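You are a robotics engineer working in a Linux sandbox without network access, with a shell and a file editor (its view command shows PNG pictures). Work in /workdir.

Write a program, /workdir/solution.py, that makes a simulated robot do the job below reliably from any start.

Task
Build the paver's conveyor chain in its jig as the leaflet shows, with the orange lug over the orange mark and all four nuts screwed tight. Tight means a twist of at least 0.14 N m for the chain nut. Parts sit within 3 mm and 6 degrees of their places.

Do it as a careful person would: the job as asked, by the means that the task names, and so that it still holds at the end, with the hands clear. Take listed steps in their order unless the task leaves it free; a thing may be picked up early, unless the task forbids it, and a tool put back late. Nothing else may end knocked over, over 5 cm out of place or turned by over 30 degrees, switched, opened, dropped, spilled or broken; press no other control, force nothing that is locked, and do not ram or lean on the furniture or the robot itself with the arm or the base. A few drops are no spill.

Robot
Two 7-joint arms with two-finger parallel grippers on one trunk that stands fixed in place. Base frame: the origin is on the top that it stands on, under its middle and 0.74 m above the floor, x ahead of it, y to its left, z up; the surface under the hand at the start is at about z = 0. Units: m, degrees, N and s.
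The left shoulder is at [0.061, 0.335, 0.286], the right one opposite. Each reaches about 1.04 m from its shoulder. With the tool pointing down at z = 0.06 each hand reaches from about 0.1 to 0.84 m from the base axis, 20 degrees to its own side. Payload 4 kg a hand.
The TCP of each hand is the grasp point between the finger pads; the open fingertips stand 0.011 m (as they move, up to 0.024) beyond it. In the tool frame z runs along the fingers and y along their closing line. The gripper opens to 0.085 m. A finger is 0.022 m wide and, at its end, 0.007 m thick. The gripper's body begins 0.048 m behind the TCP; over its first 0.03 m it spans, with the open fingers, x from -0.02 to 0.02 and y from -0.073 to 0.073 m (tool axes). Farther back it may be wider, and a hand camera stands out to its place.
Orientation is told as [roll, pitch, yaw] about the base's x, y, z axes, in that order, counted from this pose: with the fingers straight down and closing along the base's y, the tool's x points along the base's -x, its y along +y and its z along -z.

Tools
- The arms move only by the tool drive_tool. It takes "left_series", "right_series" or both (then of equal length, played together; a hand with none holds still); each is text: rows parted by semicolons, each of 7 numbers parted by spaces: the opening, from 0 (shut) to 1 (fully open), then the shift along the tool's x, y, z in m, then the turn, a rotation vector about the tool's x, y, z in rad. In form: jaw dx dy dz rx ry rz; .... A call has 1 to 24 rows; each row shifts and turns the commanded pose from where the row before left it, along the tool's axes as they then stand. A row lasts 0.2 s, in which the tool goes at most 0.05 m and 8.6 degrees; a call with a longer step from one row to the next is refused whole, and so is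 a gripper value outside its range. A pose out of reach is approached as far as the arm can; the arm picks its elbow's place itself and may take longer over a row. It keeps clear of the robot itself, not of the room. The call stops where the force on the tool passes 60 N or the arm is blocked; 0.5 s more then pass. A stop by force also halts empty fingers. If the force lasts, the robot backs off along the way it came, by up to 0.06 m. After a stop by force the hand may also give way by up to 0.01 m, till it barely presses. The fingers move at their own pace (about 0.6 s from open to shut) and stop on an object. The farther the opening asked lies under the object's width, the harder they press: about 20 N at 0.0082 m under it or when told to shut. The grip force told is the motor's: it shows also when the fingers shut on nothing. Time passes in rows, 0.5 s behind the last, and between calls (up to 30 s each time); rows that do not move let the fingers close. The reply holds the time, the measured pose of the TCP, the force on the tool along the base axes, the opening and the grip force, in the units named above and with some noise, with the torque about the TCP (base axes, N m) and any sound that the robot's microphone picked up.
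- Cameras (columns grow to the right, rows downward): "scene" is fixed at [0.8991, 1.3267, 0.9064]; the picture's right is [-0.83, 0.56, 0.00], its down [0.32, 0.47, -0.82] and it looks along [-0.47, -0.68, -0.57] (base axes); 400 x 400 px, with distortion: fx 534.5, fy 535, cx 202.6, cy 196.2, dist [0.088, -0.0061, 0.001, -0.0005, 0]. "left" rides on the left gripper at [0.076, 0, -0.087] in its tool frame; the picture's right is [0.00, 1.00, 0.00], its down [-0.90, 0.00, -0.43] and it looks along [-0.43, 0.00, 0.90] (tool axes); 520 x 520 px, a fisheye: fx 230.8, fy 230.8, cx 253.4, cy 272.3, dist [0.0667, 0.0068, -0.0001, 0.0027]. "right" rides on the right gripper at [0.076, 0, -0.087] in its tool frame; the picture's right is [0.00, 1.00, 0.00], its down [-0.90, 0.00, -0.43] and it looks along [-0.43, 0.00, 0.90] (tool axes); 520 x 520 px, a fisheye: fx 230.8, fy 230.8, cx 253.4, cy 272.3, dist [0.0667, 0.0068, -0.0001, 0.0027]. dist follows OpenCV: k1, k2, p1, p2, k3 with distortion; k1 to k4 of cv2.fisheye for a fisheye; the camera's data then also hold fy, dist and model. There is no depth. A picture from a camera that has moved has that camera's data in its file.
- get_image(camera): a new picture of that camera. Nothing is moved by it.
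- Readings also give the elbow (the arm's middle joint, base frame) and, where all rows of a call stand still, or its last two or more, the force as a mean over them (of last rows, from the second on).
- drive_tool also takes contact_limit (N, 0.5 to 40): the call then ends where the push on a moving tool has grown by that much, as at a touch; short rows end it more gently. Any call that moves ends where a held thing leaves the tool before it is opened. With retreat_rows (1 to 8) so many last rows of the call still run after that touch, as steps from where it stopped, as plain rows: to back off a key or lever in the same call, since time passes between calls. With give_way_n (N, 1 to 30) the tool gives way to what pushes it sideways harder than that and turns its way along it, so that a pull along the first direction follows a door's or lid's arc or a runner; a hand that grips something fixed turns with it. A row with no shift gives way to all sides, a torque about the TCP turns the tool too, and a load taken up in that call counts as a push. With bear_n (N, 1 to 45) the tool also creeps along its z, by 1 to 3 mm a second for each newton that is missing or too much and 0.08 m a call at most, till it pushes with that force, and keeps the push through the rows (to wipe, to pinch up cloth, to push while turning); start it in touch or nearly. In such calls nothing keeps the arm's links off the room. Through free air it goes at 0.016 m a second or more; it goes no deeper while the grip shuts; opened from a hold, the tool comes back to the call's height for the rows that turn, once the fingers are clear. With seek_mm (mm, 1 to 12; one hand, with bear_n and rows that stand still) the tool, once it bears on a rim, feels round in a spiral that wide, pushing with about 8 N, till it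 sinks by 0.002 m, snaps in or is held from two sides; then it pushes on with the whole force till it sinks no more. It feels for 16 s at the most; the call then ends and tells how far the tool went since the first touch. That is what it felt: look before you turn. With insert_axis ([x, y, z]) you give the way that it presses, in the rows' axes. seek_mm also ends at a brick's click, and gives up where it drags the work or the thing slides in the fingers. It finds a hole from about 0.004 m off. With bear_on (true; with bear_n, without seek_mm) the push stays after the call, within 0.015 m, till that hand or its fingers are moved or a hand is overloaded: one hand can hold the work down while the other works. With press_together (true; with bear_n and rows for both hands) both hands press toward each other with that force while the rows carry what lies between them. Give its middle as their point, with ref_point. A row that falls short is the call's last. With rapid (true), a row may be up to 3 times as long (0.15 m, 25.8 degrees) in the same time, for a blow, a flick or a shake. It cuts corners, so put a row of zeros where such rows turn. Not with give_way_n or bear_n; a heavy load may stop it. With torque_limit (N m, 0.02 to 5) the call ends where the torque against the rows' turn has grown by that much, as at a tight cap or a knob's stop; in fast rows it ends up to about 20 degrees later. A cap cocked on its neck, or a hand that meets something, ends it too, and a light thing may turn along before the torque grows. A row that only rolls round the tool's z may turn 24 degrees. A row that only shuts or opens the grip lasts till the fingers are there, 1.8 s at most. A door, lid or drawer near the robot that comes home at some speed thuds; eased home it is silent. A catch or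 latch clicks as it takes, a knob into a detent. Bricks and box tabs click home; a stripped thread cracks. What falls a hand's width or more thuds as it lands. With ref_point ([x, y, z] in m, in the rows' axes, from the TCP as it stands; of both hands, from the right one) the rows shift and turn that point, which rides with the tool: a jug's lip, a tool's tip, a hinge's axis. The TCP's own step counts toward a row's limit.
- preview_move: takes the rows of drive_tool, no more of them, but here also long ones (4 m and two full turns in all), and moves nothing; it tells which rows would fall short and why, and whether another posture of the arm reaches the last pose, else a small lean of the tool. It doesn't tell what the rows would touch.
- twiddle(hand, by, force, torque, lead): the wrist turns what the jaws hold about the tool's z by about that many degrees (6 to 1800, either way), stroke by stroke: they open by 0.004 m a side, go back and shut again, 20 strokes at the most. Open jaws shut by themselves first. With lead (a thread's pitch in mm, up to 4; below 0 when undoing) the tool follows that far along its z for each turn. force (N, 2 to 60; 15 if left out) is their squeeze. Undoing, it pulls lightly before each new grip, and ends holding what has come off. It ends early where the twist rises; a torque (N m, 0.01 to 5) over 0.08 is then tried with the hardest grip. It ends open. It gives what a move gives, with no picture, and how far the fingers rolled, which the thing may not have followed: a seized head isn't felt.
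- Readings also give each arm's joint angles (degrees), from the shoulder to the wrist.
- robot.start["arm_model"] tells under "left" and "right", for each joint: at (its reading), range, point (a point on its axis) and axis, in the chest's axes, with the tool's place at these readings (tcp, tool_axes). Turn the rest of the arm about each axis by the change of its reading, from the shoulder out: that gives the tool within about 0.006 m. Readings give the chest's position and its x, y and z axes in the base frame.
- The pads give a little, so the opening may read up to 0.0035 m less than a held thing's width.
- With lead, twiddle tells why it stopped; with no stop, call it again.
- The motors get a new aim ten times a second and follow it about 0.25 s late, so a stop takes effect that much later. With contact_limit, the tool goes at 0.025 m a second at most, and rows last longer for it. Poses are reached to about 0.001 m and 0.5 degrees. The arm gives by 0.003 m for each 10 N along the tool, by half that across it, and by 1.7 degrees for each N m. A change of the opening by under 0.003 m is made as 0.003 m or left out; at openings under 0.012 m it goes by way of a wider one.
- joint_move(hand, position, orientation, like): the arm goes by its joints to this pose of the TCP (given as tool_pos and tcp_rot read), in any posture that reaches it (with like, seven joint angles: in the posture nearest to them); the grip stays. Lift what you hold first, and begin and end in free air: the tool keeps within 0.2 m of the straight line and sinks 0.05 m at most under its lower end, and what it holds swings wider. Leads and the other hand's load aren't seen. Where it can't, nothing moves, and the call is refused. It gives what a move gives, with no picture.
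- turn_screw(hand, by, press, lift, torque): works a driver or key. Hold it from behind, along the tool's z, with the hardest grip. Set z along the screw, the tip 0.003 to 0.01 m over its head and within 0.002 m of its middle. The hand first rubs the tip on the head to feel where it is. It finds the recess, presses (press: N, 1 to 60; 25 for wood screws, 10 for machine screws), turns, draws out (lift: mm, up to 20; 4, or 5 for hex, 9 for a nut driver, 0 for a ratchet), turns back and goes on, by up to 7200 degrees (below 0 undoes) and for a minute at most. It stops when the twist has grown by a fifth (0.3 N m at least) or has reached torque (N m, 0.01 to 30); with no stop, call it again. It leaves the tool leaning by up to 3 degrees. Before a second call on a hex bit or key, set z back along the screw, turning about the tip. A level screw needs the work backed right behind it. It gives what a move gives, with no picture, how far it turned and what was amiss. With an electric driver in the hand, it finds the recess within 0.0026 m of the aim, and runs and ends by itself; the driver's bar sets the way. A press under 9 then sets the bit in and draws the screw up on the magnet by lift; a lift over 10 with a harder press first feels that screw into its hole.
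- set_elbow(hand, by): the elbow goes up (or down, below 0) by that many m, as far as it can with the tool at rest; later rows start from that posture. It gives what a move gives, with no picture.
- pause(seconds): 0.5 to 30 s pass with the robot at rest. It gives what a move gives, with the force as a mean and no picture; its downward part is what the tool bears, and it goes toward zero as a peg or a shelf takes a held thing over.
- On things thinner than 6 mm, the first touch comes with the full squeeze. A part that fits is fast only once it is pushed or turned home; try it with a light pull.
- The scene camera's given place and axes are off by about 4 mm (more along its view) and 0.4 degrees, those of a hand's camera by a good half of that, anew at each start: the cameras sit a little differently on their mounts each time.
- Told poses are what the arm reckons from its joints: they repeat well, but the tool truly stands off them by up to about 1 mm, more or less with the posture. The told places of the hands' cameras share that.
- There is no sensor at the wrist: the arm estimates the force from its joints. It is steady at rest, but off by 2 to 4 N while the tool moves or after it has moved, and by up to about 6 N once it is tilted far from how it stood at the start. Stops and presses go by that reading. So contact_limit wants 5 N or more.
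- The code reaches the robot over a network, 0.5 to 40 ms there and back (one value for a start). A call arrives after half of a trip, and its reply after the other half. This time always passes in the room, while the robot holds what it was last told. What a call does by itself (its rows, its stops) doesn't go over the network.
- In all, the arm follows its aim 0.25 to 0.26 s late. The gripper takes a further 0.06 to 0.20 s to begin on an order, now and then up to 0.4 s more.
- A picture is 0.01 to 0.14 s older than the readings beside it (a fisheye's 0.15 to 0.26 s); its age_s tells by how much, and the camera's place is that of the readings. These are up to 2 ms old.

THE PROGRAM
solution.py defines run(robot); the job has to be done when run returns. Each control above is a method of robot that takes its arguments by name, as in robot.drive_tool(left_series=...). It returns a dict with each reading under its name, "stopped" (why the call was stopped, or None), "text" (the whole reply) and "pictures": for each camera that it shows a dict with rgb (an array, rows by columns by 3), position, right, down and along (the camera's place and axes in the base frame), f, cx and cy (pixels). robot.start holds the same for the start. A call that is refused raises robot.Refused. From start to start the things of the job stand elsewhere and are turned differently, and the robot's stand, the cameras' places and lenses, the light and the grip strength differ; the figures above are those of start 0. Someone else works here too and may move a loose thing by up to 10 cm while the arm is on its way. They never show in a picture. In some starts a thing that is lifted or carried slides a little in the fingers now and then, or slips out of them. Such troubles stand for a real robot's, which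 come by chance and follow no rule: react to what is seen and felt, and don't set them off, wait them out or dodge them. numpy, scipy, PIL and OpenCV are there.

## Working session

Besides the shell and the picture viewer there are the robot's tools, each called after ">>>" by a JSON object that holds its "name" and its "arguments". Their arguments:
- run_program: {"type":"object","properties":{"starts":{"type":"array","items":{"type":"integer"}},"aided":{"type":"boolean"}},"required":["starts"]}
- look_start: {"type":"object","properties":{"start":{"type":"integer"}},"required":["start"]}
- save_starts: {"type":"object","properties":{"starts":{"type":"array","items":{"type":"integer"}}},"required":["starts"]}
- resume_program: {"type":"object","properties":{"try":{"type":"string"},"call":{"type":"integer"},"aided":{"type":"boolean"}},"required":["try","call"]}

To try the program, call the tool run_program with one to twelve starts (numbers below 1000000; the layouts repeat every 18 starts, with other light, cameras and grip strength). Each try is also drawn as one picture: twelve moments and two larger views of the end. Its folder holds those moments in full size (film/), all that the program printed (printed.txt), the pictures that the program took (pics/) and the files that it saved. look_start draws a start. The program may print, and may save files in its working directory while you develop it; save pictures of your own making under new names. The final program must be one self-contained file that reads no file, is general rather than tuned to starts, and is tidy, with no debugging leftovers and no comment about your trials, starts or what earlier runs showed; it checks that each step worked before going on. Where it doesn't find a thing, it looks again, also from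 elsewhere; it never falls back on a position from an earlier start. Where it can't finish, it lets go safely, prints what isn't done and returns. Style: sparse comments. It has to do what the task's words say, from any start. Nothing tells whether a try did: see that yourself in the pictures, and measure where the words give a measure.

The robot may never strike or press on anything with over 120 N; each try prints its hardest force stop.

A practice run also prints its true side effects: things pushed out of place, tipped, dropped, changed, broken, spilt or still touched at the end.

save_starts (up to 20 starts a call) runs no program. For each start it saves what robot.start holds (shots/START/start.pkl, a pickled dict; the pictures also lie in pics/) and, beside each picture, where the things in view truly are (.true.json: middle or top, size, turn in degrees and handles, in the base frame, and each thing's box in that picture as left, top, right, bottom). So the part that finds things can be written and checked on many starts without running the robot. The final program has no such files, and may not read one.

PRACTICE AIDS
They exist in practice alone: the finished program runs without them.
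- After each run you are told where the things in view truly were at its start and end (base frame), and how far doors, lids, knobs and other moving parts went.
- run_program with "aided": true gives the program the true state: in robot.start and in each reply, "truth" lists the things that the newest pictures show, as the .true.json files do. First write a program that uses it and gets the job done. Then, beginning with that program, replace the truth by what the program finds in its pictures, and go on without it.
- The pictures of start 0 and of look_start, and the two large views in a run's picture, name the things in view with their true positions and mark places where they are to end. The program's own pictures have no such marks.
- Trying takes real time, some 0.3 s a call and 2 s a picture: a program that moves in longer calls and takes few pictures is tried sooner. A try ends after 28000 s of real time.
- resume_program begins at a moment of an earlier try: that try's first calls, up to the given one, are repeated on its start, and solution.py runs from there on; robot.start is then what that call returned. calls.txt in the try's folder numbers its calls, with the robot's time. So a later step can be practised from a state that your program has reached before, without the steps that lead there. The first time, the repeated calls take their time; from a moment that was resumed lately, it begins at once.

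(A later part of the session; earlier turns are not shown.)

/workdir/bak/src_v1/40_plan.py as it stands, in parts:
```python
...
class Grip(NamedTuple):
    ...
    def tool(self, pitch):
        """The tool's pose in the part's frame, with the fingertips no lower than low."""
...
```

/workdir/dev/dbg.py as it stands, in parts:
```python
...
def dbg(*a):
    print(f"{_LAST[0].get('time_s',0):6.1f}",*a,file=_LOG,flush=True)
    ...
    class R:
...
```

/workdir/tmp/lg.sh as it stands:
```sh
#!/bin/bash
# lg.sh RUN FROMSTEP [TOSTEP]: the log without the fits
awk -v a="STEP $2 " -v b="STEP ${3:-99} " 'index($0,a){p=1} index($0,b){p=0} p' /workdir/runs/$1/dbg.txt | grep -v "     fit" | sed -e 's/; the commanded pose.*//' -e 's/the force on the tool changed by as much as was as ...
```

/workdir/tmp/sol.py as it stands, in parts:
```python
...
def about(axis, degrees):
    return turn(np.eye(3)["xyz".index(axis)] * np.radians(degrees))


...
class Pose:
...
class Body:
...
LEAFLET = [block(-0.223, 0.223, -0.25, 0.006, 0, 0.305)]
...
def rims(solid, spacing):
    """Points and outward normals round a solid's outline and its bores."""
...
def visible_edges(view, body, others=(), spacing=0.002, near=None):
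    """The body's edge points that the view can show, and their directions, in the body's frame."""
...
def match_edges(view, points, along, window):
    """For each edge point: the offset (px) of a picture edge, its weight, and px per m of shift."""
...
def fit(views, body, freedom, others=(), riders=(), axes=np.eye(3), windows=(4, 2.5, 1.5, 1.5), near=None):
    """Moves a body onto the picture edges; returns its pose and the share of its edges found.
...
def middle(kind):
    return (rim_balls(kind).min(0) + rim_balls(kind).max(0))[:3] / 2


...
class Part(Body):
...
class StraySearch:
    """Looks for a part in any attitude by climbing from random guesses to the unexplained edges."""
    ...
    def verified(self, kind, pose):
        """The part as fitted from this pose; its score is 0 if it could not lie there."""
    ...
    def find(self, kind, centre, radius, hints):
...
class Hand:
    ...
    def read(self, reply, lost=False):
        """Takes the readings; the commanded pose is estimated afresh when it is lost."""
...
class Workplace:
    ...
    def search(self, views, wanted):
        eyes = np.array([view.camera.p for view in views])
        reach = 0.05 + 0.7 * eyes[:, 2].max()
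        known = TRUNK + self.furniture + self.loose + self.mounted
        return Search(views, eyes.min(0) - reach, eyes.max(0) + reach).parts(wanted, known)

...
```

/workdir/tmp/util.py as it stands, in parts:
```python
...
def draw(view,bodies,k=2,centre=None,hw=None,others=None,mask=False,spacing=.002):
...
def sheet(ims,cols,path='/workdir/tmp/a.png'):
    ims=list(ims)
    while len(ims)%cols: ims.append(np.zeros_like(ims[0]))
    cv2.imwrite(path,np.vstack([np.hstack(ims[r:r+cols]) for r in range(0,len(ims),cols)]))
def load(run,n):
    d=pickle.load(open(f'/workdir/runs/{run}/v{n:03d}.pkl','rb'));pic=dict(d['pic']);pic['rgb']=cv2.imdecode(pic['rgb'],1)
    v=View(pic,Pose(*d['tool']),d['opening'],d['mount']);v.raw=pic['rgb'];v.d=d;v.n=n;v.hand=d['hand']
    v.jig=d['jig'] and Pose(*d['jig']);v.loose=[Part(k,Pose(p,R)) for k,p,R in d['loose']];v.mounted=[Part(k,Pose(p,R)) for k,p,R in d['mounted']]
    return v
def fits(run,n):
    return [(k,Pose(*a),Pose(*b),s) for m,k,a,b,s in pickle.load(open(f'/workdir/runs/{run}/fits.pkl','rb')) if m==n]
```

View /workdir/tmp/a.png

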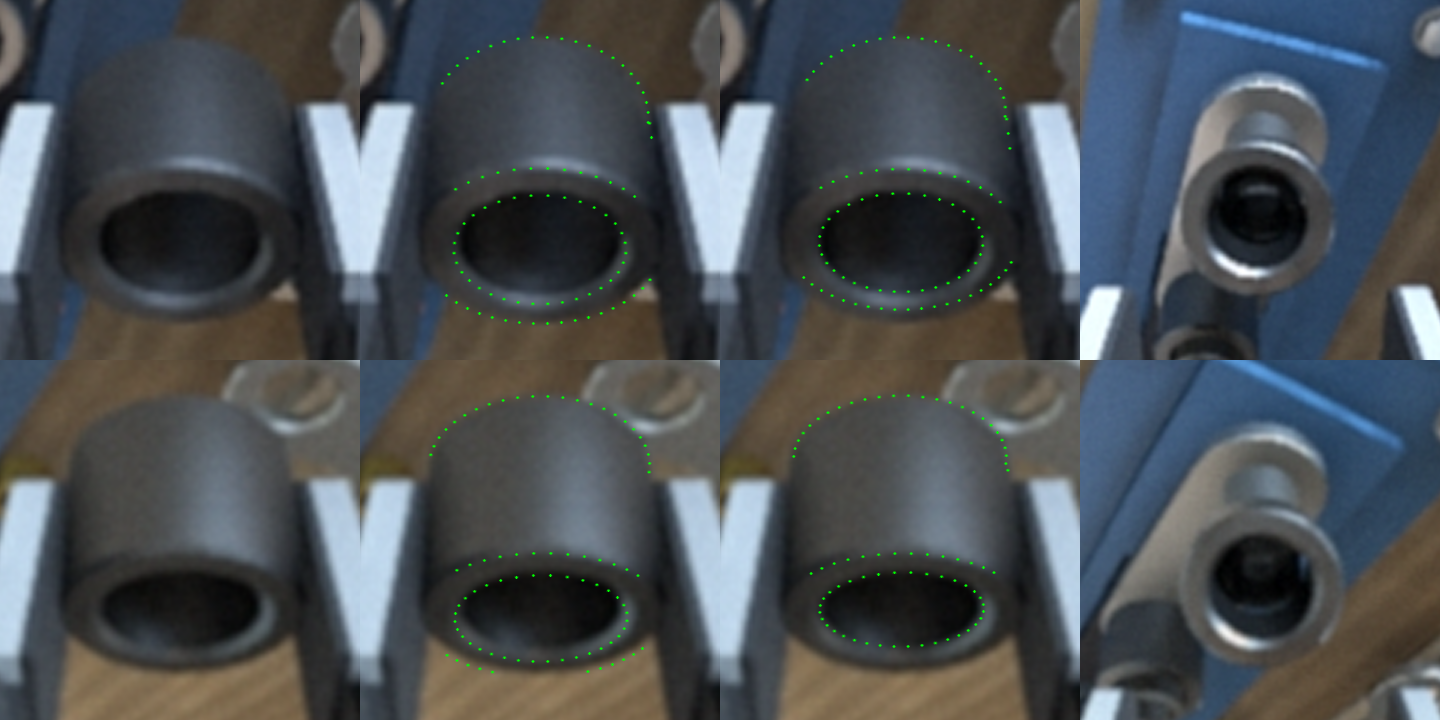

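```bash
cd /workdir && cat > tmp/hs.py <<'E'
import re,glob,sys,numpy as np
np.set_printoptions(precision=1,suppress=True,linewidth=200)
tot={}
for run in sorted(sum((glob.glob(f'/workdir/runs/{b}_*') for b in sys.argv[1:]),[])):
    L=open(run+'/dbg.txt').read().split('\n');first=False;slips=sum('left the tool' in l and 'TROUBLE' in l for l in L)
    for i,l in enumerate(L):
        if 'STEP' in l:kind=re.search(r'STEP \d+ ([a-z ]+) ',l)[1]
        if ' plan ' in l:first=True;pitch=re.search(r'pitch (\d+)',l)[1]
        if ' look ' in l:n=re.search(r'look (\d+)',l)[1];i0=i
        if '  held [' in l and first:
            first=False;v=np.array([float(x) for x in re.findall(r'-?\d+\.\d*',l.split('held')[1])]);tot[kind]=tot.get(kind,0)+1
            s=[float(x.split()[-1]) for x in L[i0+1:i] if ' fit ' in x]
            d=next((m for m in L[i:i+40] if re.search(r'drive ([4-9]|\d\d) ',m)),'');z=re.search(r'miss \[(.*?)\]',d)
            z=float(z[1].split()[2]) if z else 0
            if abs(v[0])>2.6 or abs(v[2])>1.6 or abs(v[4])>2 or z>(5 if kind=='nut' else 3):print(run[-11:].replace('start',''),'slips',slips,n,kind,pitch,v,'s0 %.2f best %.2f'%(s[0],max(s)),'stop',z)
print(tot)
E
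python tmp/hs.py 014 017 018 | awk '!(/_58|_63/ && /inner|outer/)'
```

```text
014_36 slips 6 63 inner bar 0 [ 0.1 -0.5 -1.6 -0.   0.5 -0.4] s0 0.84 best 0.85 stop 0.86
014_37 slips 2 34 pin link 0 [-0.1 -0.7 -5.6  0.7  0.  -5.2] s0 0.52 best 0.87 stop -0.13
014_37 slips 2 61 roller 0 [-0.6 -1.  -0.6  0.  -1.8 -0. ] s0 0.68 best 0.71 stop 3.7
014_37 slips 2 90 nut 0 [ 1.9  0.4 -3.1 -1.8 -4.5 -0.4] s0 0.78 best 0.89 stop 4.89
014_38 slips 0 24 pin link 0 [ 1.   0.4 -1.6  0.5 -0.1 -0.1] s0 0.87 best 0.87 stop -0.04
014_38 slips 0 51 roller 10 [ 3.4 -0.2  0.2  0.1 -0.5 -0.1] s0 0.73 best 0.77 stop -0.32
014_40 slips 0 80 nut 0 [ 1.4 -0.1 -0.4 -0.8 -0.6 -3.1] s0 0.79 best 0.90 stop 5.79
014_40 slips 0 89 nut 0 [-2.6 -0.2 -0.7 -0.2  0.9  0.4] s0 0.83 best 0.84 stop 4.07
014_41 slips 0 84 nut 0 [ 4.8 -0.1 -4.8 -0.2 -0.7 -3.2] s0 0.65 best 0.83 stop 2.73
014_41 slips 0 90 nut 0 [ 2.8 -0.4 -3.9  0.  -5.6 -1.2] s0 0.68 best 0.79 stop 0.1
014_41 slips 0 92 nut 0 [-2.9 -0.2 -0.4  0.2  0.2  2.2] s0 0.76 best 0.78 stop 4.75
014_42 slips 0 23 pin link 0 [-0.5 -2.  -2.3  0.5 -0.   0.1] s0 0.84 best 0.84 stop 1.41
014_42 slips 0 26 bushed link 0 [ 0.6  1.3  0.1  0.1 -0.5 -0.5] s0 0.76 best 0.76 stop 54.54
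014_42 slips 0 37 bushed link 0 [-1.4  1.4  1.3 -0.   0.1 -0. ] s0 0.75 best 0.78 stop 58.69
014_42 slips 0 44 bushed link 10 [ 2.1  1.3  0.4 -0.1 -0.6 -0.1] s0 0.73 best 0.75 stop 56.9
014_42 slips 0 58 roller 0 [3.5 1.6 1.5 0.1 0.6 0. ] s0 0.67 best 0.80 stop 0.4
014_42 slips 0 61 roller 0 [ 3.5  1.6  0.1 -0.1  0.1  0. ] s0 0.88 best 0.89 stop 0.43
014_42 slips 0 70 roller 0 [ 4.   1.1  0.3  0.  -0.1 -0. ] s0 0.78 best 0.87 stop 0.32
014_42 slips 0 73 roller 20 [ 1.7  0.7 -1.6 -0.2 -1.2 -0.1] s0 0.88 best 0.88 stop 1.1
014_42 slips 0 76 inner bar 20 [ 2.7  1.5  0.2 -0.1 -0.1 -0.5] s0 0.88 best 0.88 stop 2.05
014_42 slips 0 95 nut 0 [-0.9  0.7  0.2  0.  -0.2 -0.8] s0 0.68 best 0.74 stop 6.78
014_42 slips 0 99 nut 0 [ 1.   1.4 -0.3 -0.  -0.4  0.4] s0 0.66 best 0.73 stop 5.86
014_42 slips 0 106 nut 0 [-1.8  1.2  0.8 -0.1  0.1  0.2] s0 0.77 best 0.85 stop 6.59
014_42 slips 0 111 nut 0 [-1.7  0.6  0.4 -0.   0.3  0.3] s0 0.81 best 0.81 stop 8.06
014_42 slips 0 115 nut 0 [-1.7  1.1  0.   0.1  0.  -1.5] s0 0.76 best 0.79 stop 8.2
014_42 slips 0 119 nut 0 [ 1.2  0.2 -3.8 -0.4 -5.7 -1.2] s0 0.75 best 0.87 stop -0.75
014_42 slips 0 121 nut 0 [ 0.8  0.4 -2.9 -0.2 -4.9 -1.4] s0 0.63 best 0.85 stop 5.41
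014_44 slips 1 44 roller 0 [ 1.9 -0.8  0.8  0.1 -0.2 -0.2] s0 0.79 best 0.80 stop 27.84
014_44 slips 1 47 roller 20 [ 3.7  0.3  2.6 -0.1 -1.1 -0.1] s0 0.90 best 0.96 stop 0.01
014_44 slips 1 80 nut 0 [ 3.7  0.8 -4.2  1.5 -7.3  0.8] s0 0.50 best 0.81 stop -0.59
014_44 slips 1 82 nut 0 [-2.7  0.7  0.2  0.2  0.2  0.7] s0 0.68 best 0.76 stop 3.77
014_44 slips 1 85 nut 0 [ 2.9  1.  -3.6 -0.2 -6.2  0.2] s0 0.55 best 0.82 stop -1.35
014_44 slips 1 87 nut 0 [-1.1  0.9 -3.   0.3 -6.8  0.9] s0 0.54 best 0.80 stop -0.14
014_44 slips 1 89 nut 0 [-0.9  0.9 -2.1  0.2 -6.7  0.4] s0 0.66 best 0.82 stop -0.51
014_44 slips 1 91 nut 0 [ 2.8  1.  -4.  -0.  -6.3  0.4] s0 0.55 best 0.78 stop -0.96
014_44 slips 1 93 nut 0 [-0.7  0.9 -3.4  0.2 -7.3  0.6] s0 0.56 best 0.85 stop 0.12
014_44 slips 1 95 nut 0 [-0.8  0.9 -3.3 -0.1 -6.8  0.7] s0 0.52 best 0.78 stop 0.18
014_44 slips 1 97 nut 0 [-0.7  1.2 -3.7  1.1 -6.4  0.6] s0 0.42 best 0.80 stop 0.46
014_44 slips 1 99 nut 0 [-1.4  1.3 -1.3  0.7 -7.   0.9] s0 0.57 best 0.84 stop -0.66
014_44 slips 1 101 nut 0 [ 2.1  1.1 -3.5 -0.8 -6.2  0.5] s0 0.59 best 0.80 stop -0.27
014_44 slips 1 103 nut 0 [-1.3  0.9 -2.5  0.  -6.6  0.1] s0 0.49 best 0.79 stop -0.03
014_44 slips 1 105 nut 0 [-0.9  1.1 -4.4 -0.5 -7.8  1.3] s0 0.55 best 0.85 stop 0.16
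014_44 slips 1 107 nut 0 [-3.   0.9 -0.3 -0.1  0.7  0.1] s0 0.58 best 0.62 stop 1.64
017_51 slips 0 44 bushed link 30 [ 1.1 -0.7 -0.2 -0.1 -0.1 -0.2] s0 0.72 best 0.76 stop 42.27
017_51 slips 0 97 nut 0 [ 0.3  0.8  0.1 -0.  -0.3 -1.2] s0 0.80 best 0.80 stop 6.15
018_52 slips 0 50 roller 0 [ 3.7  0.8  0.2  0.1  0.1 -0. ] s0 0.46 best 0.85 stop 0.7
018_52 slips 0 53 roller 0 [ 4.7  0.9  0.4  0.1 -0.2  0.1] s0 0.75 best 0.89 stop 0.62
018_52 slips 0 56 roller 0 [ 5.   0.9  0.9  0.  -0.  -0.2] s0 0.45 best 0.81 stop 1.15
018_52 slips 0 59 roller 0 [ 4.   0.9  0.8  0.1 -0.3 -0.3] s0 0.85 best 0.85 stop 0.28
018_52 slips 0 62 roller 0 [ 3.7  0.6  0.3 -0.1  0.2 -0.1] s0 0.86 best 0.86 stop 0.02
018_52 slips 0 68 inner bar 20 [ 3.2  1.   0.6  0.1  0.  -0. ] s0 0.86 best 0.86 stop 0.36
018_52 slips 0 71 inner bar 20 [ 3.1  0.6  0.4  0.  -0.1 -0.1] s0 0.85 best 0.85 stop 0.46
018_52 slips 0 77 outer bar 20 [ 2.8  0.8  0.1  0.2 -0.  -0.3] s0 0.84 best 0.84 stop 0.04
018_53 slips 6 44 bushed link 30 [ 3.3  0.6  0.2 -0.  -0.4 -0.3] s0 0.68 best 0.68 stop 42.67
018_53 slips 6 79 roller 20 [-1.7 -0.9 -3.6  0.   4.   0.1] s0 0.69 best 0.92 stop 0.45
018_53 slips 6 95 inner bar 0 [ 0.8  0.1  1.2  0.1 -0.1  0.1] s0 0.90 best 0.90 stop 3.24
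018_53 slips 6 122 nut 0 [ 3.1 -1.2 -0.3 -0.1 -0.1  0.1] s0 0.73 best 0.73 stop 3.98
018_54 slips 0 95 nut 0 [ 1.6 -0.8  0.4 -0.   0.2 -0.6] s0 0.87 best 0.87 stop 6.05
018_55 slips 0 54 roller 0 [ 3.  -0.   1.  -0.2 -0.1  0. ] s0 0.80 best 0.80 stop 0.11
018_55 slips 0 57 roller 0 [ 2.8  0.5 -0.2  0.2 -0.1 -0.1] s0 0.89 best 0.90 stop 0.48
018_55 slips 0 60 roller 0 [ 3.2  0.3 -0.3 -0.2  0.2  0. ] s0 0.86 best 0.86 stop 0.41
018_55 slips 0 63 roller 0 [ 3.6  0.1  0.  -0.1 -0.3 -0. ] s0 0.85 best 0.85 stop 0.7
018_55 slips 0 66 roller 0 [ 3.6 -0.   1.1  0.1 -0.2 -0. ] s0 0.89 best 0.92 stop 0.18
018_55 slips 0 75 inner bar 20 [ 2.9 -0.2 -0.4 -0.2 -0.2 -1.1] s0 0.85 best 0.85 stop 0.38
018_55 slips 0 91 nut 0 [-0.7  1.2 -0.4  0.2 -0.2 -0.1] s0 0.68 best 0.68 stop 6.44
018_56 slips 4 44 bushed link 20 [-1.4  0.5  0.1  0.1  0.7 -0.1] s0 0.73 best 0.76 stop 30.64
018_56 slips 4 70 roller 10 [ 3.5  0.2 -0.2 -0.  -0.1 -0.1] s0 0.96 best 0.96 stop 0.08
018_56 slips 4 79 inner bar 20 [ 2.8 -0.  -0.1 -0.1 -0.4 -0.5] s0 0.84 best 0.85 stop -0.01
018_56 slips 4 82 inner bar 0 [-0.7  0.2  2.  -0.1 -0.1 -0.2] s0 0.84 best 0.85 stop -0.58
018_56 slips 4 85 outer bar 0 [-0.3  0.3  1.8 -0.1  0.7  0.1] s0 0.81 best 0.84 stop -0.48
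018_57 slips 0 87 nut 0 [-0.2  0.5  0.2  0.1  0.1 -0.2] s0 0.71 best 0.71 stop 5.66
018_58 slips 0 50 roller 0 [ 2.9  1.4  0.2  0.2 -0.1  0. ] s0 0.86 best 0.87 stop 0.1
018_58 slips 0 53 roller 0 [2.7 1.5 0.9 0.1 0.2 0.2] s0 0.90 best 0.91 stop -0.44
018_58 slips 0 56 roller 0 [3.2 1.  0.4 0.1 0.1 0. ] s0 0.89 best 0.90 stop -0.2
018_58 slips 0 59 roller 0 [ 3.5  1.2  0.4 -0.  -0.2 -0. ] s0 0.88 best 0.88 stop 0.26
018_58 slips 0 62 roller 0 [ 2.7  1.1 -0.   0.1 -0.1 -0.1] s0 0.89 best 0.89 stop 0.34
018_58 slips 0 65 roller 10 [ 3.3 -1.4 -5.2  0.1  3.9  0. ] s0 0.57 best 0.76 stop 17.49
018_59 slips 2 50 roller 0 [ 3.   0.8  0.4 -0.2  0.6 -0. ] s0 0.86 best 0.86 stop -0.17
018_59 slips 2 53 roller 0 [3.1 1.3 0.4 0.  0.1 0.1] s0 0.88 best 0.93 stop 0.44
018_60 slips 0 87 nut 0 [ 1.1 -0.1  0.1  0.  -0.2 -1.3] s0 0.60 best 0.60 stop 5.37
018_61 slips 0 33 bushed link 0 [-3.1 -0.2  0.2 -0.3  1.1 -0.2] s0 0.66 best 0.69 stop 0.95
018_61 slips 0 45 bushed link 30 [ 0.6  0.5  0.3 -0.4 -0.3  0. ] s0 0.69 best 0.70 stop 39.49
018_61 slips 0 76 inner bar 0 [ 1.1 -0.3  1.7 -0.2  0.  -0.2] s0 0.89 best 0.90 stop -0.57
018_61 slips 0 95 nut 0 [ 2.8 -1.  -0.1  0.1 -0.3 -0.7] s0 0.80 best 0.80 stop 3.91
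018_63 slips 6 20 pin link 0 [-0.4  0.3 -1.1 -0.5  0.2  0.7] s0 0.73 best 0.73 stop 3.26
018_63 slips 6 45 bushed link 10 [-2.8 -1.   0.4 -0.1  0.5 -0.1] s0 0.63 best 0.65 stop -0.39
018_63 slips 6 54 roller 0 [ 3.4  1.1 -4.   0.1 -0.2  0.1] s0 0.61 best 0.88 stop 0.03
018_63 slips 6 57 roller 0 [ 3.4  0.7 -4.2 -0.  -0.3 -0.2] s0 0.52 best 0.84 stop -0.01
018_63 slips 6 71 roller 0 [ 3.   0.9  0.1  0.1 -0.3  0.1] s0 0.83 best 0.83 stop 0.3
018_63 slips 6 74 roller 20 [ 2.2 -0.7 -4.3 -0.1  3.7 -0. ] s0 0.64 best 0.84 stop 20.47
{'pin link': 45, 'bushed link': 70, 'roller': 132, 'inner bar': 115, 'outer bar': 39, 'lug bar': 18, 'nut': 94}
```

```bash
cd /workdir && cat > tmp/hs2.py <<'E'
from util import *
import re,glob,collections
T=collections.defaultdict(list)
for run in sorted(sum((glob.glob(f'/workdir/runs/{b}_*') for b in sys.argv[1:]),[])):
    L=open(run+'/dbg.txt').read().split('\n');first=False
    for i,l in enumerate(L):
        if 'STEP' in l:kind=re.search(r'STEP \d+ ([a-z ]+) ',l)[1];step=int(re.search(r'STEP (\d+)',l)[1]);cnt=0
        if ' plan ' in l:first=True
        if ' look ' in l:n=int(re.search(r'look (\d+)',l)[1])
        if '  held [' in l and first:
            first=False;cnt+=1
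            if cnt>2:continue
            v=np.array([float(x) for x in re.findall(r'-?\d+\.\d*',l.split('held')[1])])
            d=next((m for m in L[i:i+40] if re.search(r'drive ([4-9]|\d\d) ',m)),'');z=re.search(r'miss \[(.*?)\]',d)
            z=float(z[1].split()[2]) if z else 0
            D=pickle.load(open(f'{run}/v{n:03d}.pkl','rb'));R=D['tool'][1];pitch=int(round(np.degrees(np.arcsin(R[2,0]))/10)*10)
            T[kind,D['hand'],pitch].append((z>(5 if kind=='nut' else 8),v[0],v[1],v[2]))
for k in sorted(T):
    a=np.array(T[k]);print(k,len(a),'miss',int(a[:,0].sum()),'x %.1f+-%.1f |y| %.1f z %.1f+-%.1f'%(a[:,1].mean(),a[:,1].std(),abs(a[:,2]).mean(),np.median(a[:,3]),a[:,3].std()))
E
cd tmp; python hs2.py 016 017 018
```

```text
('bushed link', 'left', -30) 3 miss 3 x 1.7+-1.2 |y| 0.6 z 0.2+-0.2
('bushed link', 'left', -20) 6 miss 1 x -0.4+-1.3 |y| 0.8 z 0.4+-0.4
('bushed link', 'left', -10) 8 miss 0 x -0.3+-1.5 |y| 0.8 z 0.2+-0.2
('bushed link', 'left', 0) 39 miss 0 x -0.0+-1.1 |y| 0.8 z 0.5+-0.5
('inner bar', 'left', -20) 36 miss 0 x 1.1+-1.4 |y| 0.9 z 0.2+-0.3
('inner bar', 'left', 0) 3 miss 1 x 0.4+-0.3 |y| 1.1 z 0.2+-0.4
('inner bar', 'right', -10) 1 miss 0 x -0.2+-0.0 |y| 0.1 z -0.4+-0.0
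('inner bar', 'right', 0) 15 miss 3 x 0.3+-0.8 |y| 0.2 z 0.6+-0.8
('lug bar', 'left', 0) 16 miss 1 x -0.0+-0.7 |y| 0.8 z 0.3+-0.6
('nut', 'left', 0) 61 miss 7 x 0.3+-1.2 |y| 0.7 z 0.2+-0.5
('nut', 'right', 0) 2 miss 0 x 0.6+-0.2 |y| 0.4 z 0.3+-1.2
('outer bar', 'left', -20) 3 miss 0 x 2.0+-0.9 |y| 1.2 z 0.1+-0.1
('outer bar', 'left', 0) 1 miss 0 x 0.5+-0.0 |y| 1.3 z 2.0+-0.0
('outer bar', 'right', 0) 13 miss 0 x 0.5+-0.6 |y| 0.3 z 0.0+-0.6
('pin link', 'left', -10) 2 miss 0 x -0.2+-0.3 |y| 0.5 z -0.4+-0.2
('pin link', 'left', 0) 36 miss 0 x -0.4+-1.1 |y| 0.9 z -0.3+-0.6
('roller', 'left', -20) 4 miss 1 x -0.2+-1.7 |y| 1.0 z -2.0+-1.9
('roller', 'left', -10) 8 miss 1 x 1.3+-1.8 |y| 0.8 z -0.1+-1.8
('roller', 'left', 0) 86 miss 0 x 1.2+-1.7 |y| 0.8 z 0.2+-0.8
('roller', 'right', -20) 1 miss 0 x 0.6+-0.0 |y| 0.5 z 0.3+-0.0
('roller', 'right', -10) 1 miss 0 x 1.5+-0.0 |y| 0.0 z -0.6+-0.0
('roller', 'right', 0) 5 miss 0 x 0.7+-0.5 |y| 0.2 z 0.1+-0.4
('roller', 'right', 10) 2 miss 0 x 0.2+-0.6 |y| 0.7 z -0.1+-0.1
('roller', 'right', 20) 1 miss 0 x 0.2+-0.0 |y| 0.0 z 0.2+-0.0
```

```bash
cd /workdir && cat > tmp/heldset.py <<'E'
from util import *
import re,glob
def heldset(batches,kinds):
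    out=[]
    for run in sorted(sum((glob.glob(f'/workdir/runs/{b}_*') for b in batches),[])):
        L=open(run+'/dbg.txt').read().split('\n');first=False;run=run.split('/')[-1]
        F=pickle.load(open(f'/workdir/runs/{run}/fits.pkl','rb'))
        for i,l in enumerate(L):
            if 'STEP' in l:kind=re.search(r'STEP \d+ ([a-z ]+) ',l)[1];cnt=0
            if ' plan ' in l:first=True
            if ' look ' in l:n=int(re.search(r'look (\d+)',l)[1])
            if '  held [' in l:
                cnt+=1
                if kind in kinds and cnt<=3:
                    d=next((m for m in L[i:i+40] if re.search(r'drive ([4-9]|\d\d) ',m)),'');z=re.search(r'miss \[(.*?)\]',d)
                    f=next(f for f in F if f[0]==n and f[1]==kind)
                    out.append(dict(run=run,n=n,kind=kind,first=first,start=Pose(*f[2]),stop=float(z[1].split()[2]) if z else 0))
                first=False
    return out
E
cat > tmp/bev.py <<'E'
from heldset import *
import sol
kind=sys.argv[1];H=[h for h in heldset(['016','017','018'],[kind]) if h['first']][::int(sys.argv[2])]
for h in H:h['v']=load(h['run'],h['n'])
c0=sol.contours
def make(top,bot,double):
    def contours(solid,eye,spacing):
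        def lifted(flat,z):return np.column_stack([flat,np.broadcast_to(z,len(flat))])
        P=c0(solid,eye,spacing)
        if not solid.chamfer:return P
        flat,outward=rims(solid,spacing);along=lifted(outward[:,::-1]*(-1,1),0)
        levels=[(i,solid.z1-top+i,-3e-4) for i in ((0,top) if double else (top/2,))]+[(0,solid.z0+bot,3e-4)]
        return [(lifted(flat-i*outward,z),along,lifted(flat+3e-4*outward,z+w)) for i,z,w in levels]+P[3 if solid.chamfer>.0007 else 2:]
    return contours
for top,bot,double in eval(sys.argv[3]):
    sol.contours=make(top/1e3,bot/1e3,double);R=[]
    for h in H:
        v=h['v'];spin={'roller':0,'nut':.1}.get(kind,.02)
        a,s=fit([v],Part(kind,h['start']),(.003,.001,.0005,.005,.02,spin),axes=v.tool.heading,windows=(8,4,2,1.5,1.5))
        b,t=fit([v],Part(kind,a),(.005,.001,.005,.005,.1,spin),axes=v.tool.heading,windows=(2,1.5,1.5,1.5,1.5))
        pts,al=visible_edges(v,Part(kind,a));o,w,_=match_edges(v,a(pts),al@a.R.T,1.5)
        R.append([s,np.sum(w*(abs(o)<.5))/len(w),*((a.p-h['start'].p)@v.tool.heading*1e3),*((b.p-h['start'].p)@v.tool.heading*1e3)[[0,2]]])
    R=np.array(R);print(top,bot,double,len(R),'median',np.median(R,0),'z free iqr',np.subtract(*np.percentile(R[:,-1],[75,25])).round(2),flush=True)
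E
cd tmp; python bev.py roller 2 "[(.5,0,0),(.5,.5,0),(1,1,0),(.8,.8,1),(1,0,1),(1,1,1),(1.2,1.2,1),(1.5,1.5,1),(2,2,1)]"
```

```text
0.5 0 0 54 median [0.85 0.63 1.14 0.13 0.04 1.01 0.11] z free iqr 0.69
0.5 0.5 0 54 median [0.85 0.62 0.83 0.26 0.12 0.53 0.47] z free iqr 0.7
1 1 0 54 median [ 0.85  0.67  0.39  0.09  0.48 -0.41  1.41] z free iqr 0.48
0.8 0.8 1 54 median [0.72 0.52 0.71 0.44 0.04 0.67 0.12] z free iqr 0.54
1 0 1 54 median [ 0.68  0.46  1.26  0.32 -0.14  1.4  -0.57] z free iqr 1.02
1 1 1 54 median [ 0.7   0.48  0.57  0.43 -0.04  0.5  -0.1 ] z free iqr 1.05
1.2 1.2 1 54 median [ 0.6   0.41  0.46  0.28 -0.05  0.25 -0.24] z free iqr 1.83
1.5 1.5 1 54 median [ 0.53  0.33  0.28  0.18  0.02 -0.34  0.13] z free iqr 2.5
2 2 1 54 median [ 0.41  0.26  0.24 -0.23  0.01 -2.    1.39] z free iqr 6.05
```

```bash
cd /workdir/tmp; python bev.py nut 1 "[(.6,0,0),(.6,.6,0),(1,1,0),(1,0,1),(1,1,1),(1.5,1.5,1),(0.01,0,0)]"; python bev.py "bushed link" 1 "[(.8,0,1),(.5,0,0),(1,0,1),(1.2,0,1),(1.5,0,1)]"
```

```text
0.6 0 0 63 median [ 0.72  0.48  0.56  0.2  -0.04  1.74 -1.6 ] z free iqr 1.76
0.6 0.6 0 63 median [ 0.78  0.48  0.27  0.05 -0.03  1.07 -1.3 ] z free iqr 2.27
1 1 0 63 median [ 0.8   0.6   0.17 -0.06  0.02 -0.68  1.23] z free iqr 1.36
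1 0 1 63 median [ 0.74  0.47  0.64  0.09 -0.07  2.11 -2.  ] z free iqr 1.07
1 1 1 63 median [ 0.8   0.62  0.08 -0.13 -0.04  0.66 -0.68] z free iqr 1.03
1.5 1.5 1 63 median [ 0.67  0.4   0.04  0.19  0.01 -0.99  1.76] z free iqr 4.72
0.01 0 0 63 median [ 0.64  0.43  0.29  0.24 -0.02  2.37 -3.65] z free iqr 5.1
0.8 0 1 56 median [0.71 0.49 0.06 0.46 0.19 0.06 0.34] z free iqr 0.54
0.5 0 0 56 median [0.77 0.57 0.13 0.46 0.26 0.16 0.39] z free iqr 0.59
1 0 1 56 median [0.71 0.49 0.07 0.5  0.39 0.04 0.7 ] z free iqr 0.82
1.2 0 1 56 median [0.69 0.48 0.09 0.51 0.48 0.03 0.78] z free iqr 0.72
1.5 0 1 56 median [ 0.73  0.52  0.06  0.5   0.62 -0.11  0.99] z free iqr 0.53
```

```bash
cd /workdir/tmp; sed -i 's/((0,top) if double else (top\/2,))/((0,top) if double==1 else (top*double,))/' bev.py; python bev.py roller 2 "[(1,1,0),(1,1,.15),(1,1,.3),(.8,.8,0),(.8,.8,.25),(1.2,1.2,.15),(1.2,1.2,.3)]"; python bev.py nut 1 "[(1,1,0),(1,1,.25),(1,1,.5),(1.2,1.2,.3),(.8,.8,.25),(1.2,1.2,1)]"; python bev.py "bushed link" 1 "[(.8,0,0),(.8,0,.25),(.8,0,.5),(.5,0,0),(.5,0,.25),(1,0,.25),(1,0,.5)]"
```

```text
1 1 0 54 median [ 0.77  0.55  0.81  0.5   0.01 -0.3  -0.05] z free iqr 4.05
1 1 0.15 54 median [ 0.75  0.49  0.64  0.44  0.27 -0.5   2.43] z free iqr 2.68
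1 1 0.3 54 median [ 0.82  0.52  0.53  0.38  0.39 -0.49  2.05] z free iqr 0.76
0.8 0.8 0 54 median [0.76 0.5  0.71 0.48 0.25 0.03 2.31] z free iqr 4.0
0.8 0.8 0.25 54 median [ 0.82  0.52  0.58  0.38  0.37 -0.63  1.99] z free iqr 0.59
1.2 1.2 0.15 54 median [ 0.73  0.5   0.67  0.53  0.08 -0.47  1.85] z free iqr 3.78
1.2 1.2 0.3 54 median [ 0.78  0.49  0.51  0.36  0.33 -0.65  2.23] z free iqr 1.25
1 1 0 63 median [ 0.85  0.68  0.18  0.03 -0.06  1.38 -1.65] z free iqr 1.05
1 1 0.25 63 median [ 0.77  0.48  0.25  0.08 -0.01  1.42 -2.15] z free iqr 4.21
1 1 0.5 63 median [ 0.8   0.6   0.17 -0.06  0.02 -0.68  1.23] z free iqr 1.36
1.2 1.2 0.3 63 median [ 0.78  0.48  0.12  0.09 -0.02  1.28 -2.01] z free iqr 3.08
0.8 0.8 0.25 63 median [ 0.77  0.5   0.2   0.14 -0.01  0.96 -1.44] z free iqr 2.66
1.2 1.2 1 63 median [ 0.74  0.53  0.02 -0.07 -0.01  0.29  0.1 ] z free iqr 1.87
0.8 0 0 56 median [0.79 0.59 0.15 0.46 0.24 0.11 0.54] z free iqr 0.53
0.8 0 0.25 56 median [0.79 0.57 0.11 0.46 0.39 0.09 0.62] z free iqr 0.6
0.8 0 0.5 56 median [0.75 0.55 0.04 0.45 0.24 0.01 0.42] z free iqr 0.59
0.5 0 0 56 median [0.79 0.6  0.21 0.47 0.2  0.19 0.37] z free iqr 0.54
0.5 0 0.25 56 median [0.8  0.59 0.19 0.47 0.24 0.17 0.37] z free iqr 0.49
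1 0 0.25 56 median [0.78 0.56 0.14 0.46 0.32 0.1  0.65] z free iqr 0.51
1 0 0.5 56 median [ 0.75  0.54  0.02  0.44  0.24 -0.03  0.41] z free iqr 0.49
```

```bash
cd /workdir; W=200 tmp/lg.sh 018_start59 13 | sed -n '12,40p'; W=200 tmp/lg.sh 018_start59 13 | tail -8; echo; W=200 tmp/lg.sh 018_start60 0 | grep -B4 -A3 "no way" | head -24
```

```text
 752.5   look 99 left [ 216.5 -289.   149.9] w 85.2 call 510
 752.5    stray inner bar [ 217.69 -289.12   37.35] [97, 98, 99] (array([ 111.65, -471.06,   44.27]), 'tilt 49', 'score 0.88')
 752.5  plan right [ 111.65 -471.06   44.27] tilt 49 cost 5.8 pitch 10 pinch 0  STAGING
 770.2     NO WAY right [ 0.1  -0.48  0.11] [   0.31 -107.74    0.11  146.08    0.29    0.61]
 770.2   TROUBLE in fetch : there is no way to the inner bar
 770.2  plan right [ 111.65 -471.06   44.27] tilt 49 cost 6.3 pitch 10 pinch 0  STAGING
 770.2     NO WAY right [ 0.1  -0.48  0.11] [   0.31 -107.74    0.11  326.08    0.29    0.61]
 770.2   TROUBLE in fetch : there is no way to the inner bar
 770.2  plan right [ 111.65 -471.06   44.27] tilt 49 cost 6.9 pitch 10 pinch 0  STAGING
 770.2     NO WAY right [ 0.1  -0.49  0.13] [   0.37 -114.72    0.13  151.96    0.38    0.95]
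 770.2   TROUBLE in fetch : there is no way to the inner bar
 770.2  plan right [ 111.65 -471.06   44.27] tilt 49 cost 8.4 pitch 30 pinch 1  STAGING
 770.2     NO WAY right [ 0.08 -0.49  0.12] [  0.25 -97.59   0.12 136.91   0.15   0.3 ]
 770.2   TROUBLE in fetch : there is no way to the inner bar
 770.2  plan right [ 111.65 -471.06   44.27] tilt 49 cost 10.3 pitch 10 pinch 0  STAGING
 770.2     NO WAY right [ 0.1  -0.48  0.11] [   0.31 -107.74    0.11  146.08    0.29    0.61]
 770.2   TROUBLE in fetch : there is no way to the inner bar
 770.2  plan right [ 111.65 -471.06   44.27] tilt 49 cost 11.3 pitch 10 pinch 0  STAGING
 770.2     NO WAY right [ 0.1  -0.48  0.11] [   0.31 -107.74    0.11  326.08    0.29    0.61]
 770.2   TROUBLE in fetch : there is no way to the inner bar
 770.2  plan right [ 111.65 -471.06   44.27] tilt 49 cost 11.9 pitch 10 pinch 0  STAGING
 770.2     NO WAY right [ 0.1  -0.49  0.13] [   0.37 -114.72    0.13  151.96    0.38    0.95]
 770.2   TROUBLE in fetch : there is no way to the inner bar
 770.2  plan right [ 111.65 -471.06   44.27] tilt 49 cost 13.4 pitch 30 pinch 1  STAGING
 770.2     NO WAY right [ 0.08 -0.49  0.12] [  0.25 -97.59   0.12 136.91   0.15   0.3 ]
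 770.2   TROUBLE in fetch : there is no way to the inner bar
 770.2  plan right [ 111.65 -471.06   44.27] tilt 49 cost 15.3 pitch 10 pinch 0  STAGING
 770.2     NO WAY right [ 0.1  -0.48  0.11] [   0.31 -107.74    0.11  146.08    0.29    0.61]
 770.2   TROUBLE in fetch : there is no way to the inner bar
 770.2  plan right [ 111.65 -471.06   44.27] tilt 49 cost 48.4 pitch 30 pinch 1  STAGING
 770.2     NO WAY right [ 0.08 -0.49  0.12] [  0.25 -97.59   0.12 136.91   0.15   0.3 ]
 770.2   TROUBLE in fetch : there is no way to the inner bar
 770.2  plan right [ 111.65 -471.06   44.27] tilt 49 cost 50.3 pitch 10 pinch 0  STAGING
 770.2     NO WAY right [ 0.1  -0.48  0.11] [   0.31 -107.74    0.11  146.08    0.29    0.61]
 770.2   TROUBLE in fetch : there is no way to the inner bar
 770.2   TROUBLE in step : the inner bar would not go on
 802.1 END real 1088

 435.9 STEP 10 roller -2.5 0.022 call 314
 435.9  plan left [-70.86 151.61   0.  ] tilt 0 cost 0.7 pitch 10 pinch 0  
 435.9     preview left hand would fall short: row 17, 18, 19, 20, 21, 22 (row 17: the arm would meet the robot's body; short by 0.048 m and 8.0 degrees; another posture
 435.9     NO WAY left [-0.07  0.15  0.11] [   0.28 -124.75    0.11  185.89   -0.02    0.17]
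 435.9   TROUBLE in fetch : there is no way to the roller
 435.9  plan left [-70.86 151.61   0.  ] tilt 0 cost 1.2 pitch 10 pinch 0  
 435.9     preview left hand would fall short: row 12, 13, 14, 15, 16 (row 12: the arm would meet the robot's body; short by 0.08 m and 12.0 degrees; another posture of 
 435.9     preview left hand would fall short: row 12, 13, 14, 15, 16, 17 (row 12: the arm would meet the robot's body; short by 0.044 m and 13.0 degrees; another postur
 435.9     NO WAY left [-0.07  0.15  0.11] [   0.27 -130.73    0.11  161.88    0.05    0.17]
 435.9   TROUBLE in fetch : there is no way to the roller
 435.9  plan right [-70.86 151.61   0.  ] tilt 0 cost 1.5 pitch 20 pinch 0  
 460.7   look 64 right [-66.5 148.7 113. ] w 45.9 call 323
 465.3     drive 5 z 30.8 miss [-0.06 -0.56 -0.58] [0.13 0.04 0.04] F [-1.4  1.7  1.1] w 45.9 
```

```bash
cd /workdir; grep -h "stray" runs/01[678]_*/dbg.txt | grep -v None | sed -e 's/.*stray \([a-z ]*\) \[.*tilt \([0-9]*\).*score \([0-9.]*\).*/\3 \2 \1/' | sort -n | awk '{printf "%s/%s/%s ",$1,$2,substr($3,1,3)} NR==70{exit}'; echo; grep -h "stray" runs/01[678]_*/dbg.txt | grep -vc None;  grep "stray\|HUNT\|TROUBLE in tr" runs/018_start59/dbg.txt | tail -12 | cut -c1-170; cat > tmp/q.py <<'E'
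from util import *
import re
L=open('/workdir/runs/018_start59/dbg.txt').read().split('\n')
i=max(i for i,l in enumerate(L) if 'HUNT' in l);ns=[int(m[1]) for l in L[i:] if (m:=re.search(r'look (\d+)',l))]
print(ns)
sheet([draw(load('018_start59',n),[],1.6,(.281,.149,.07),110) for n in ns[:3]]+[draw(load('018_start59',99),[],1.6,(.111,-.471,.04),110)],4)
E
cd tmp; python q.py
```

```text
0.81/10/lug 0.84/0/rol 0.85/57/inn 0.86/0/rol 0.86/42/inn 0.86/6/out 0.86/6/out 0.88/0/rol 0.88/0/rol 0.88/49/inn 0.88/6/out 0.88/7/bus 0.88/7/out 0.89/57/inn 0.89/7/out 0.90/6/out 0.90/6/out 0.90/7/out 0.90/7/out 0.90/7/out 0.90/8/out 0.91/7/out 0.91/8/out 0.92/7/out 0.92/7/out 0.92/7/out 0.92/7/out 0.92/7/out 0.92/8/out 0.93/0/rol 0.93/6/out 0.94/0/rol 0.96/0/rol 0.97/0/rol 0.97/0/rol 0.97/18/inn 0.98/0/rol 0.98/90/nut 0.99/0/rol 0.99/104/bus 0.99/15/bus 1.00/1/rol 1.00/104/bus 1.01/0/rol 1.02/0/nut 1.02/0/nut 1.02/12/inn 1.02/31/inn 1.02/57/inn 1.03/102/pin 1.03/11/inn 1.03/18/inn 1.04/0/rol 1.04/12/inn 1.04/34/inn 1.05/0/bus 1.05/0/lug 1.05/0/rol 1.05/10/pin 1.05/102/pin 1.05/14/lug 1.05/9/pin 1.06/0/bus 1.06/0/rol 1.06/0/rol 1.08/0/bus 1.09/0/bus 1.09/0/rol 1.09/0/rol 1.09/18/lug 
124
 487.5  HUNT inner bar [231.7 285.9 118.7]
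 499.3    stray inner bar [231.7 285.9 118.7] [69, 70, 71] (array([229.82, 283.91,  13.  ]), 'tilt 0', 'score 1.12')
 543.4   TROUBLE in travel : the left arm was stopped on its way: stopped in row 12 (left hand): the held thing left the tool; the commanded pose is now the measured one
 544.5  HUNT inner bar [339.9 161.8 115.8]
 555.3    stray inner bar [339.9 161.8 115.8] [76, 77, 78] None
 575.7    stray inner bar [286.41  52.58  -0.13] [79, 80, 81] None
 597.6    stray inner bar [456.56 221.84  -0.13] [82, 83, 84] None
 632.4    stray inner bar [110.1  229.83  -0.13] [85, 86, 87] None
 661.8    stray inner bar [280.25 399.08  -0.13] [88, 89, 90] None
 687.7    stray inner bar [ 116.26 -116.67   -0.13] [91, 92, 93] (array([ 182.42, -307.99,   37.35]), 'tilt 57', 'score 1.02')
 737.8  HUNT inner bar [ 217.69 -289.12   37.35]
 752.5    stray inner bar [ 217.69 -289.12   37.35] [97, 98, 99] (array([ 111.65, -471.06,   44.27]), 'tilt 49', 'score 0.88')
[97, 98, 99]
```

View /workdir/tmp/a.png

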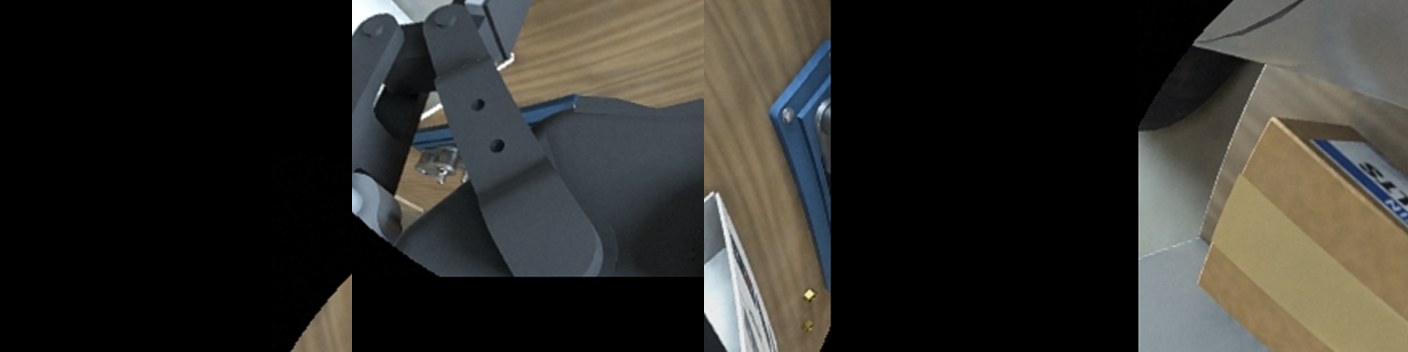

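```bash
cd /workdir; W=170 tmp/lg.sh 018_start59 13 | grep -A9 "tilt 57'" | cut -c1-150; cat > tmp/q.py <<'E'
from util import *
vs=[load('018_start59',n) for n in (76,77,78)];v=vs[0]
R=about('z',23);T=Pose(np.array((.281,.149,.077))-R@middle('inner bar'),R)
leaf=Body(LEAFLET,Pose(*v.d['leaflet']))
S=StraySearch(vs,v.jig,v.loose+v.mounted,leaf)
p=S.verified('inner bar',T);print(p.pose.p,p.pose.tilt,p.score)
sheet([draw(w,[p],2.2,(.281,.149,.07),100,others=w.mounted) for w in vs],3)
for seed in range(4):
    S.chance=np.random.default_rng(seed);t=time.time();r=S.find('inner bar',np.array((.34,.162,.115)),.2,[]);print(r and (r.pose.p,r.score),round(time.time()-t))
E
cd tmp; python q.py
```

```text
[0.28 0.15 0.07] 0.2383509684427112 1.0414857507376964
None 7
None 7
(array([0.24, 0.25, 0.02]), np.float64(0.7235348079655621)) 6
None 7
```

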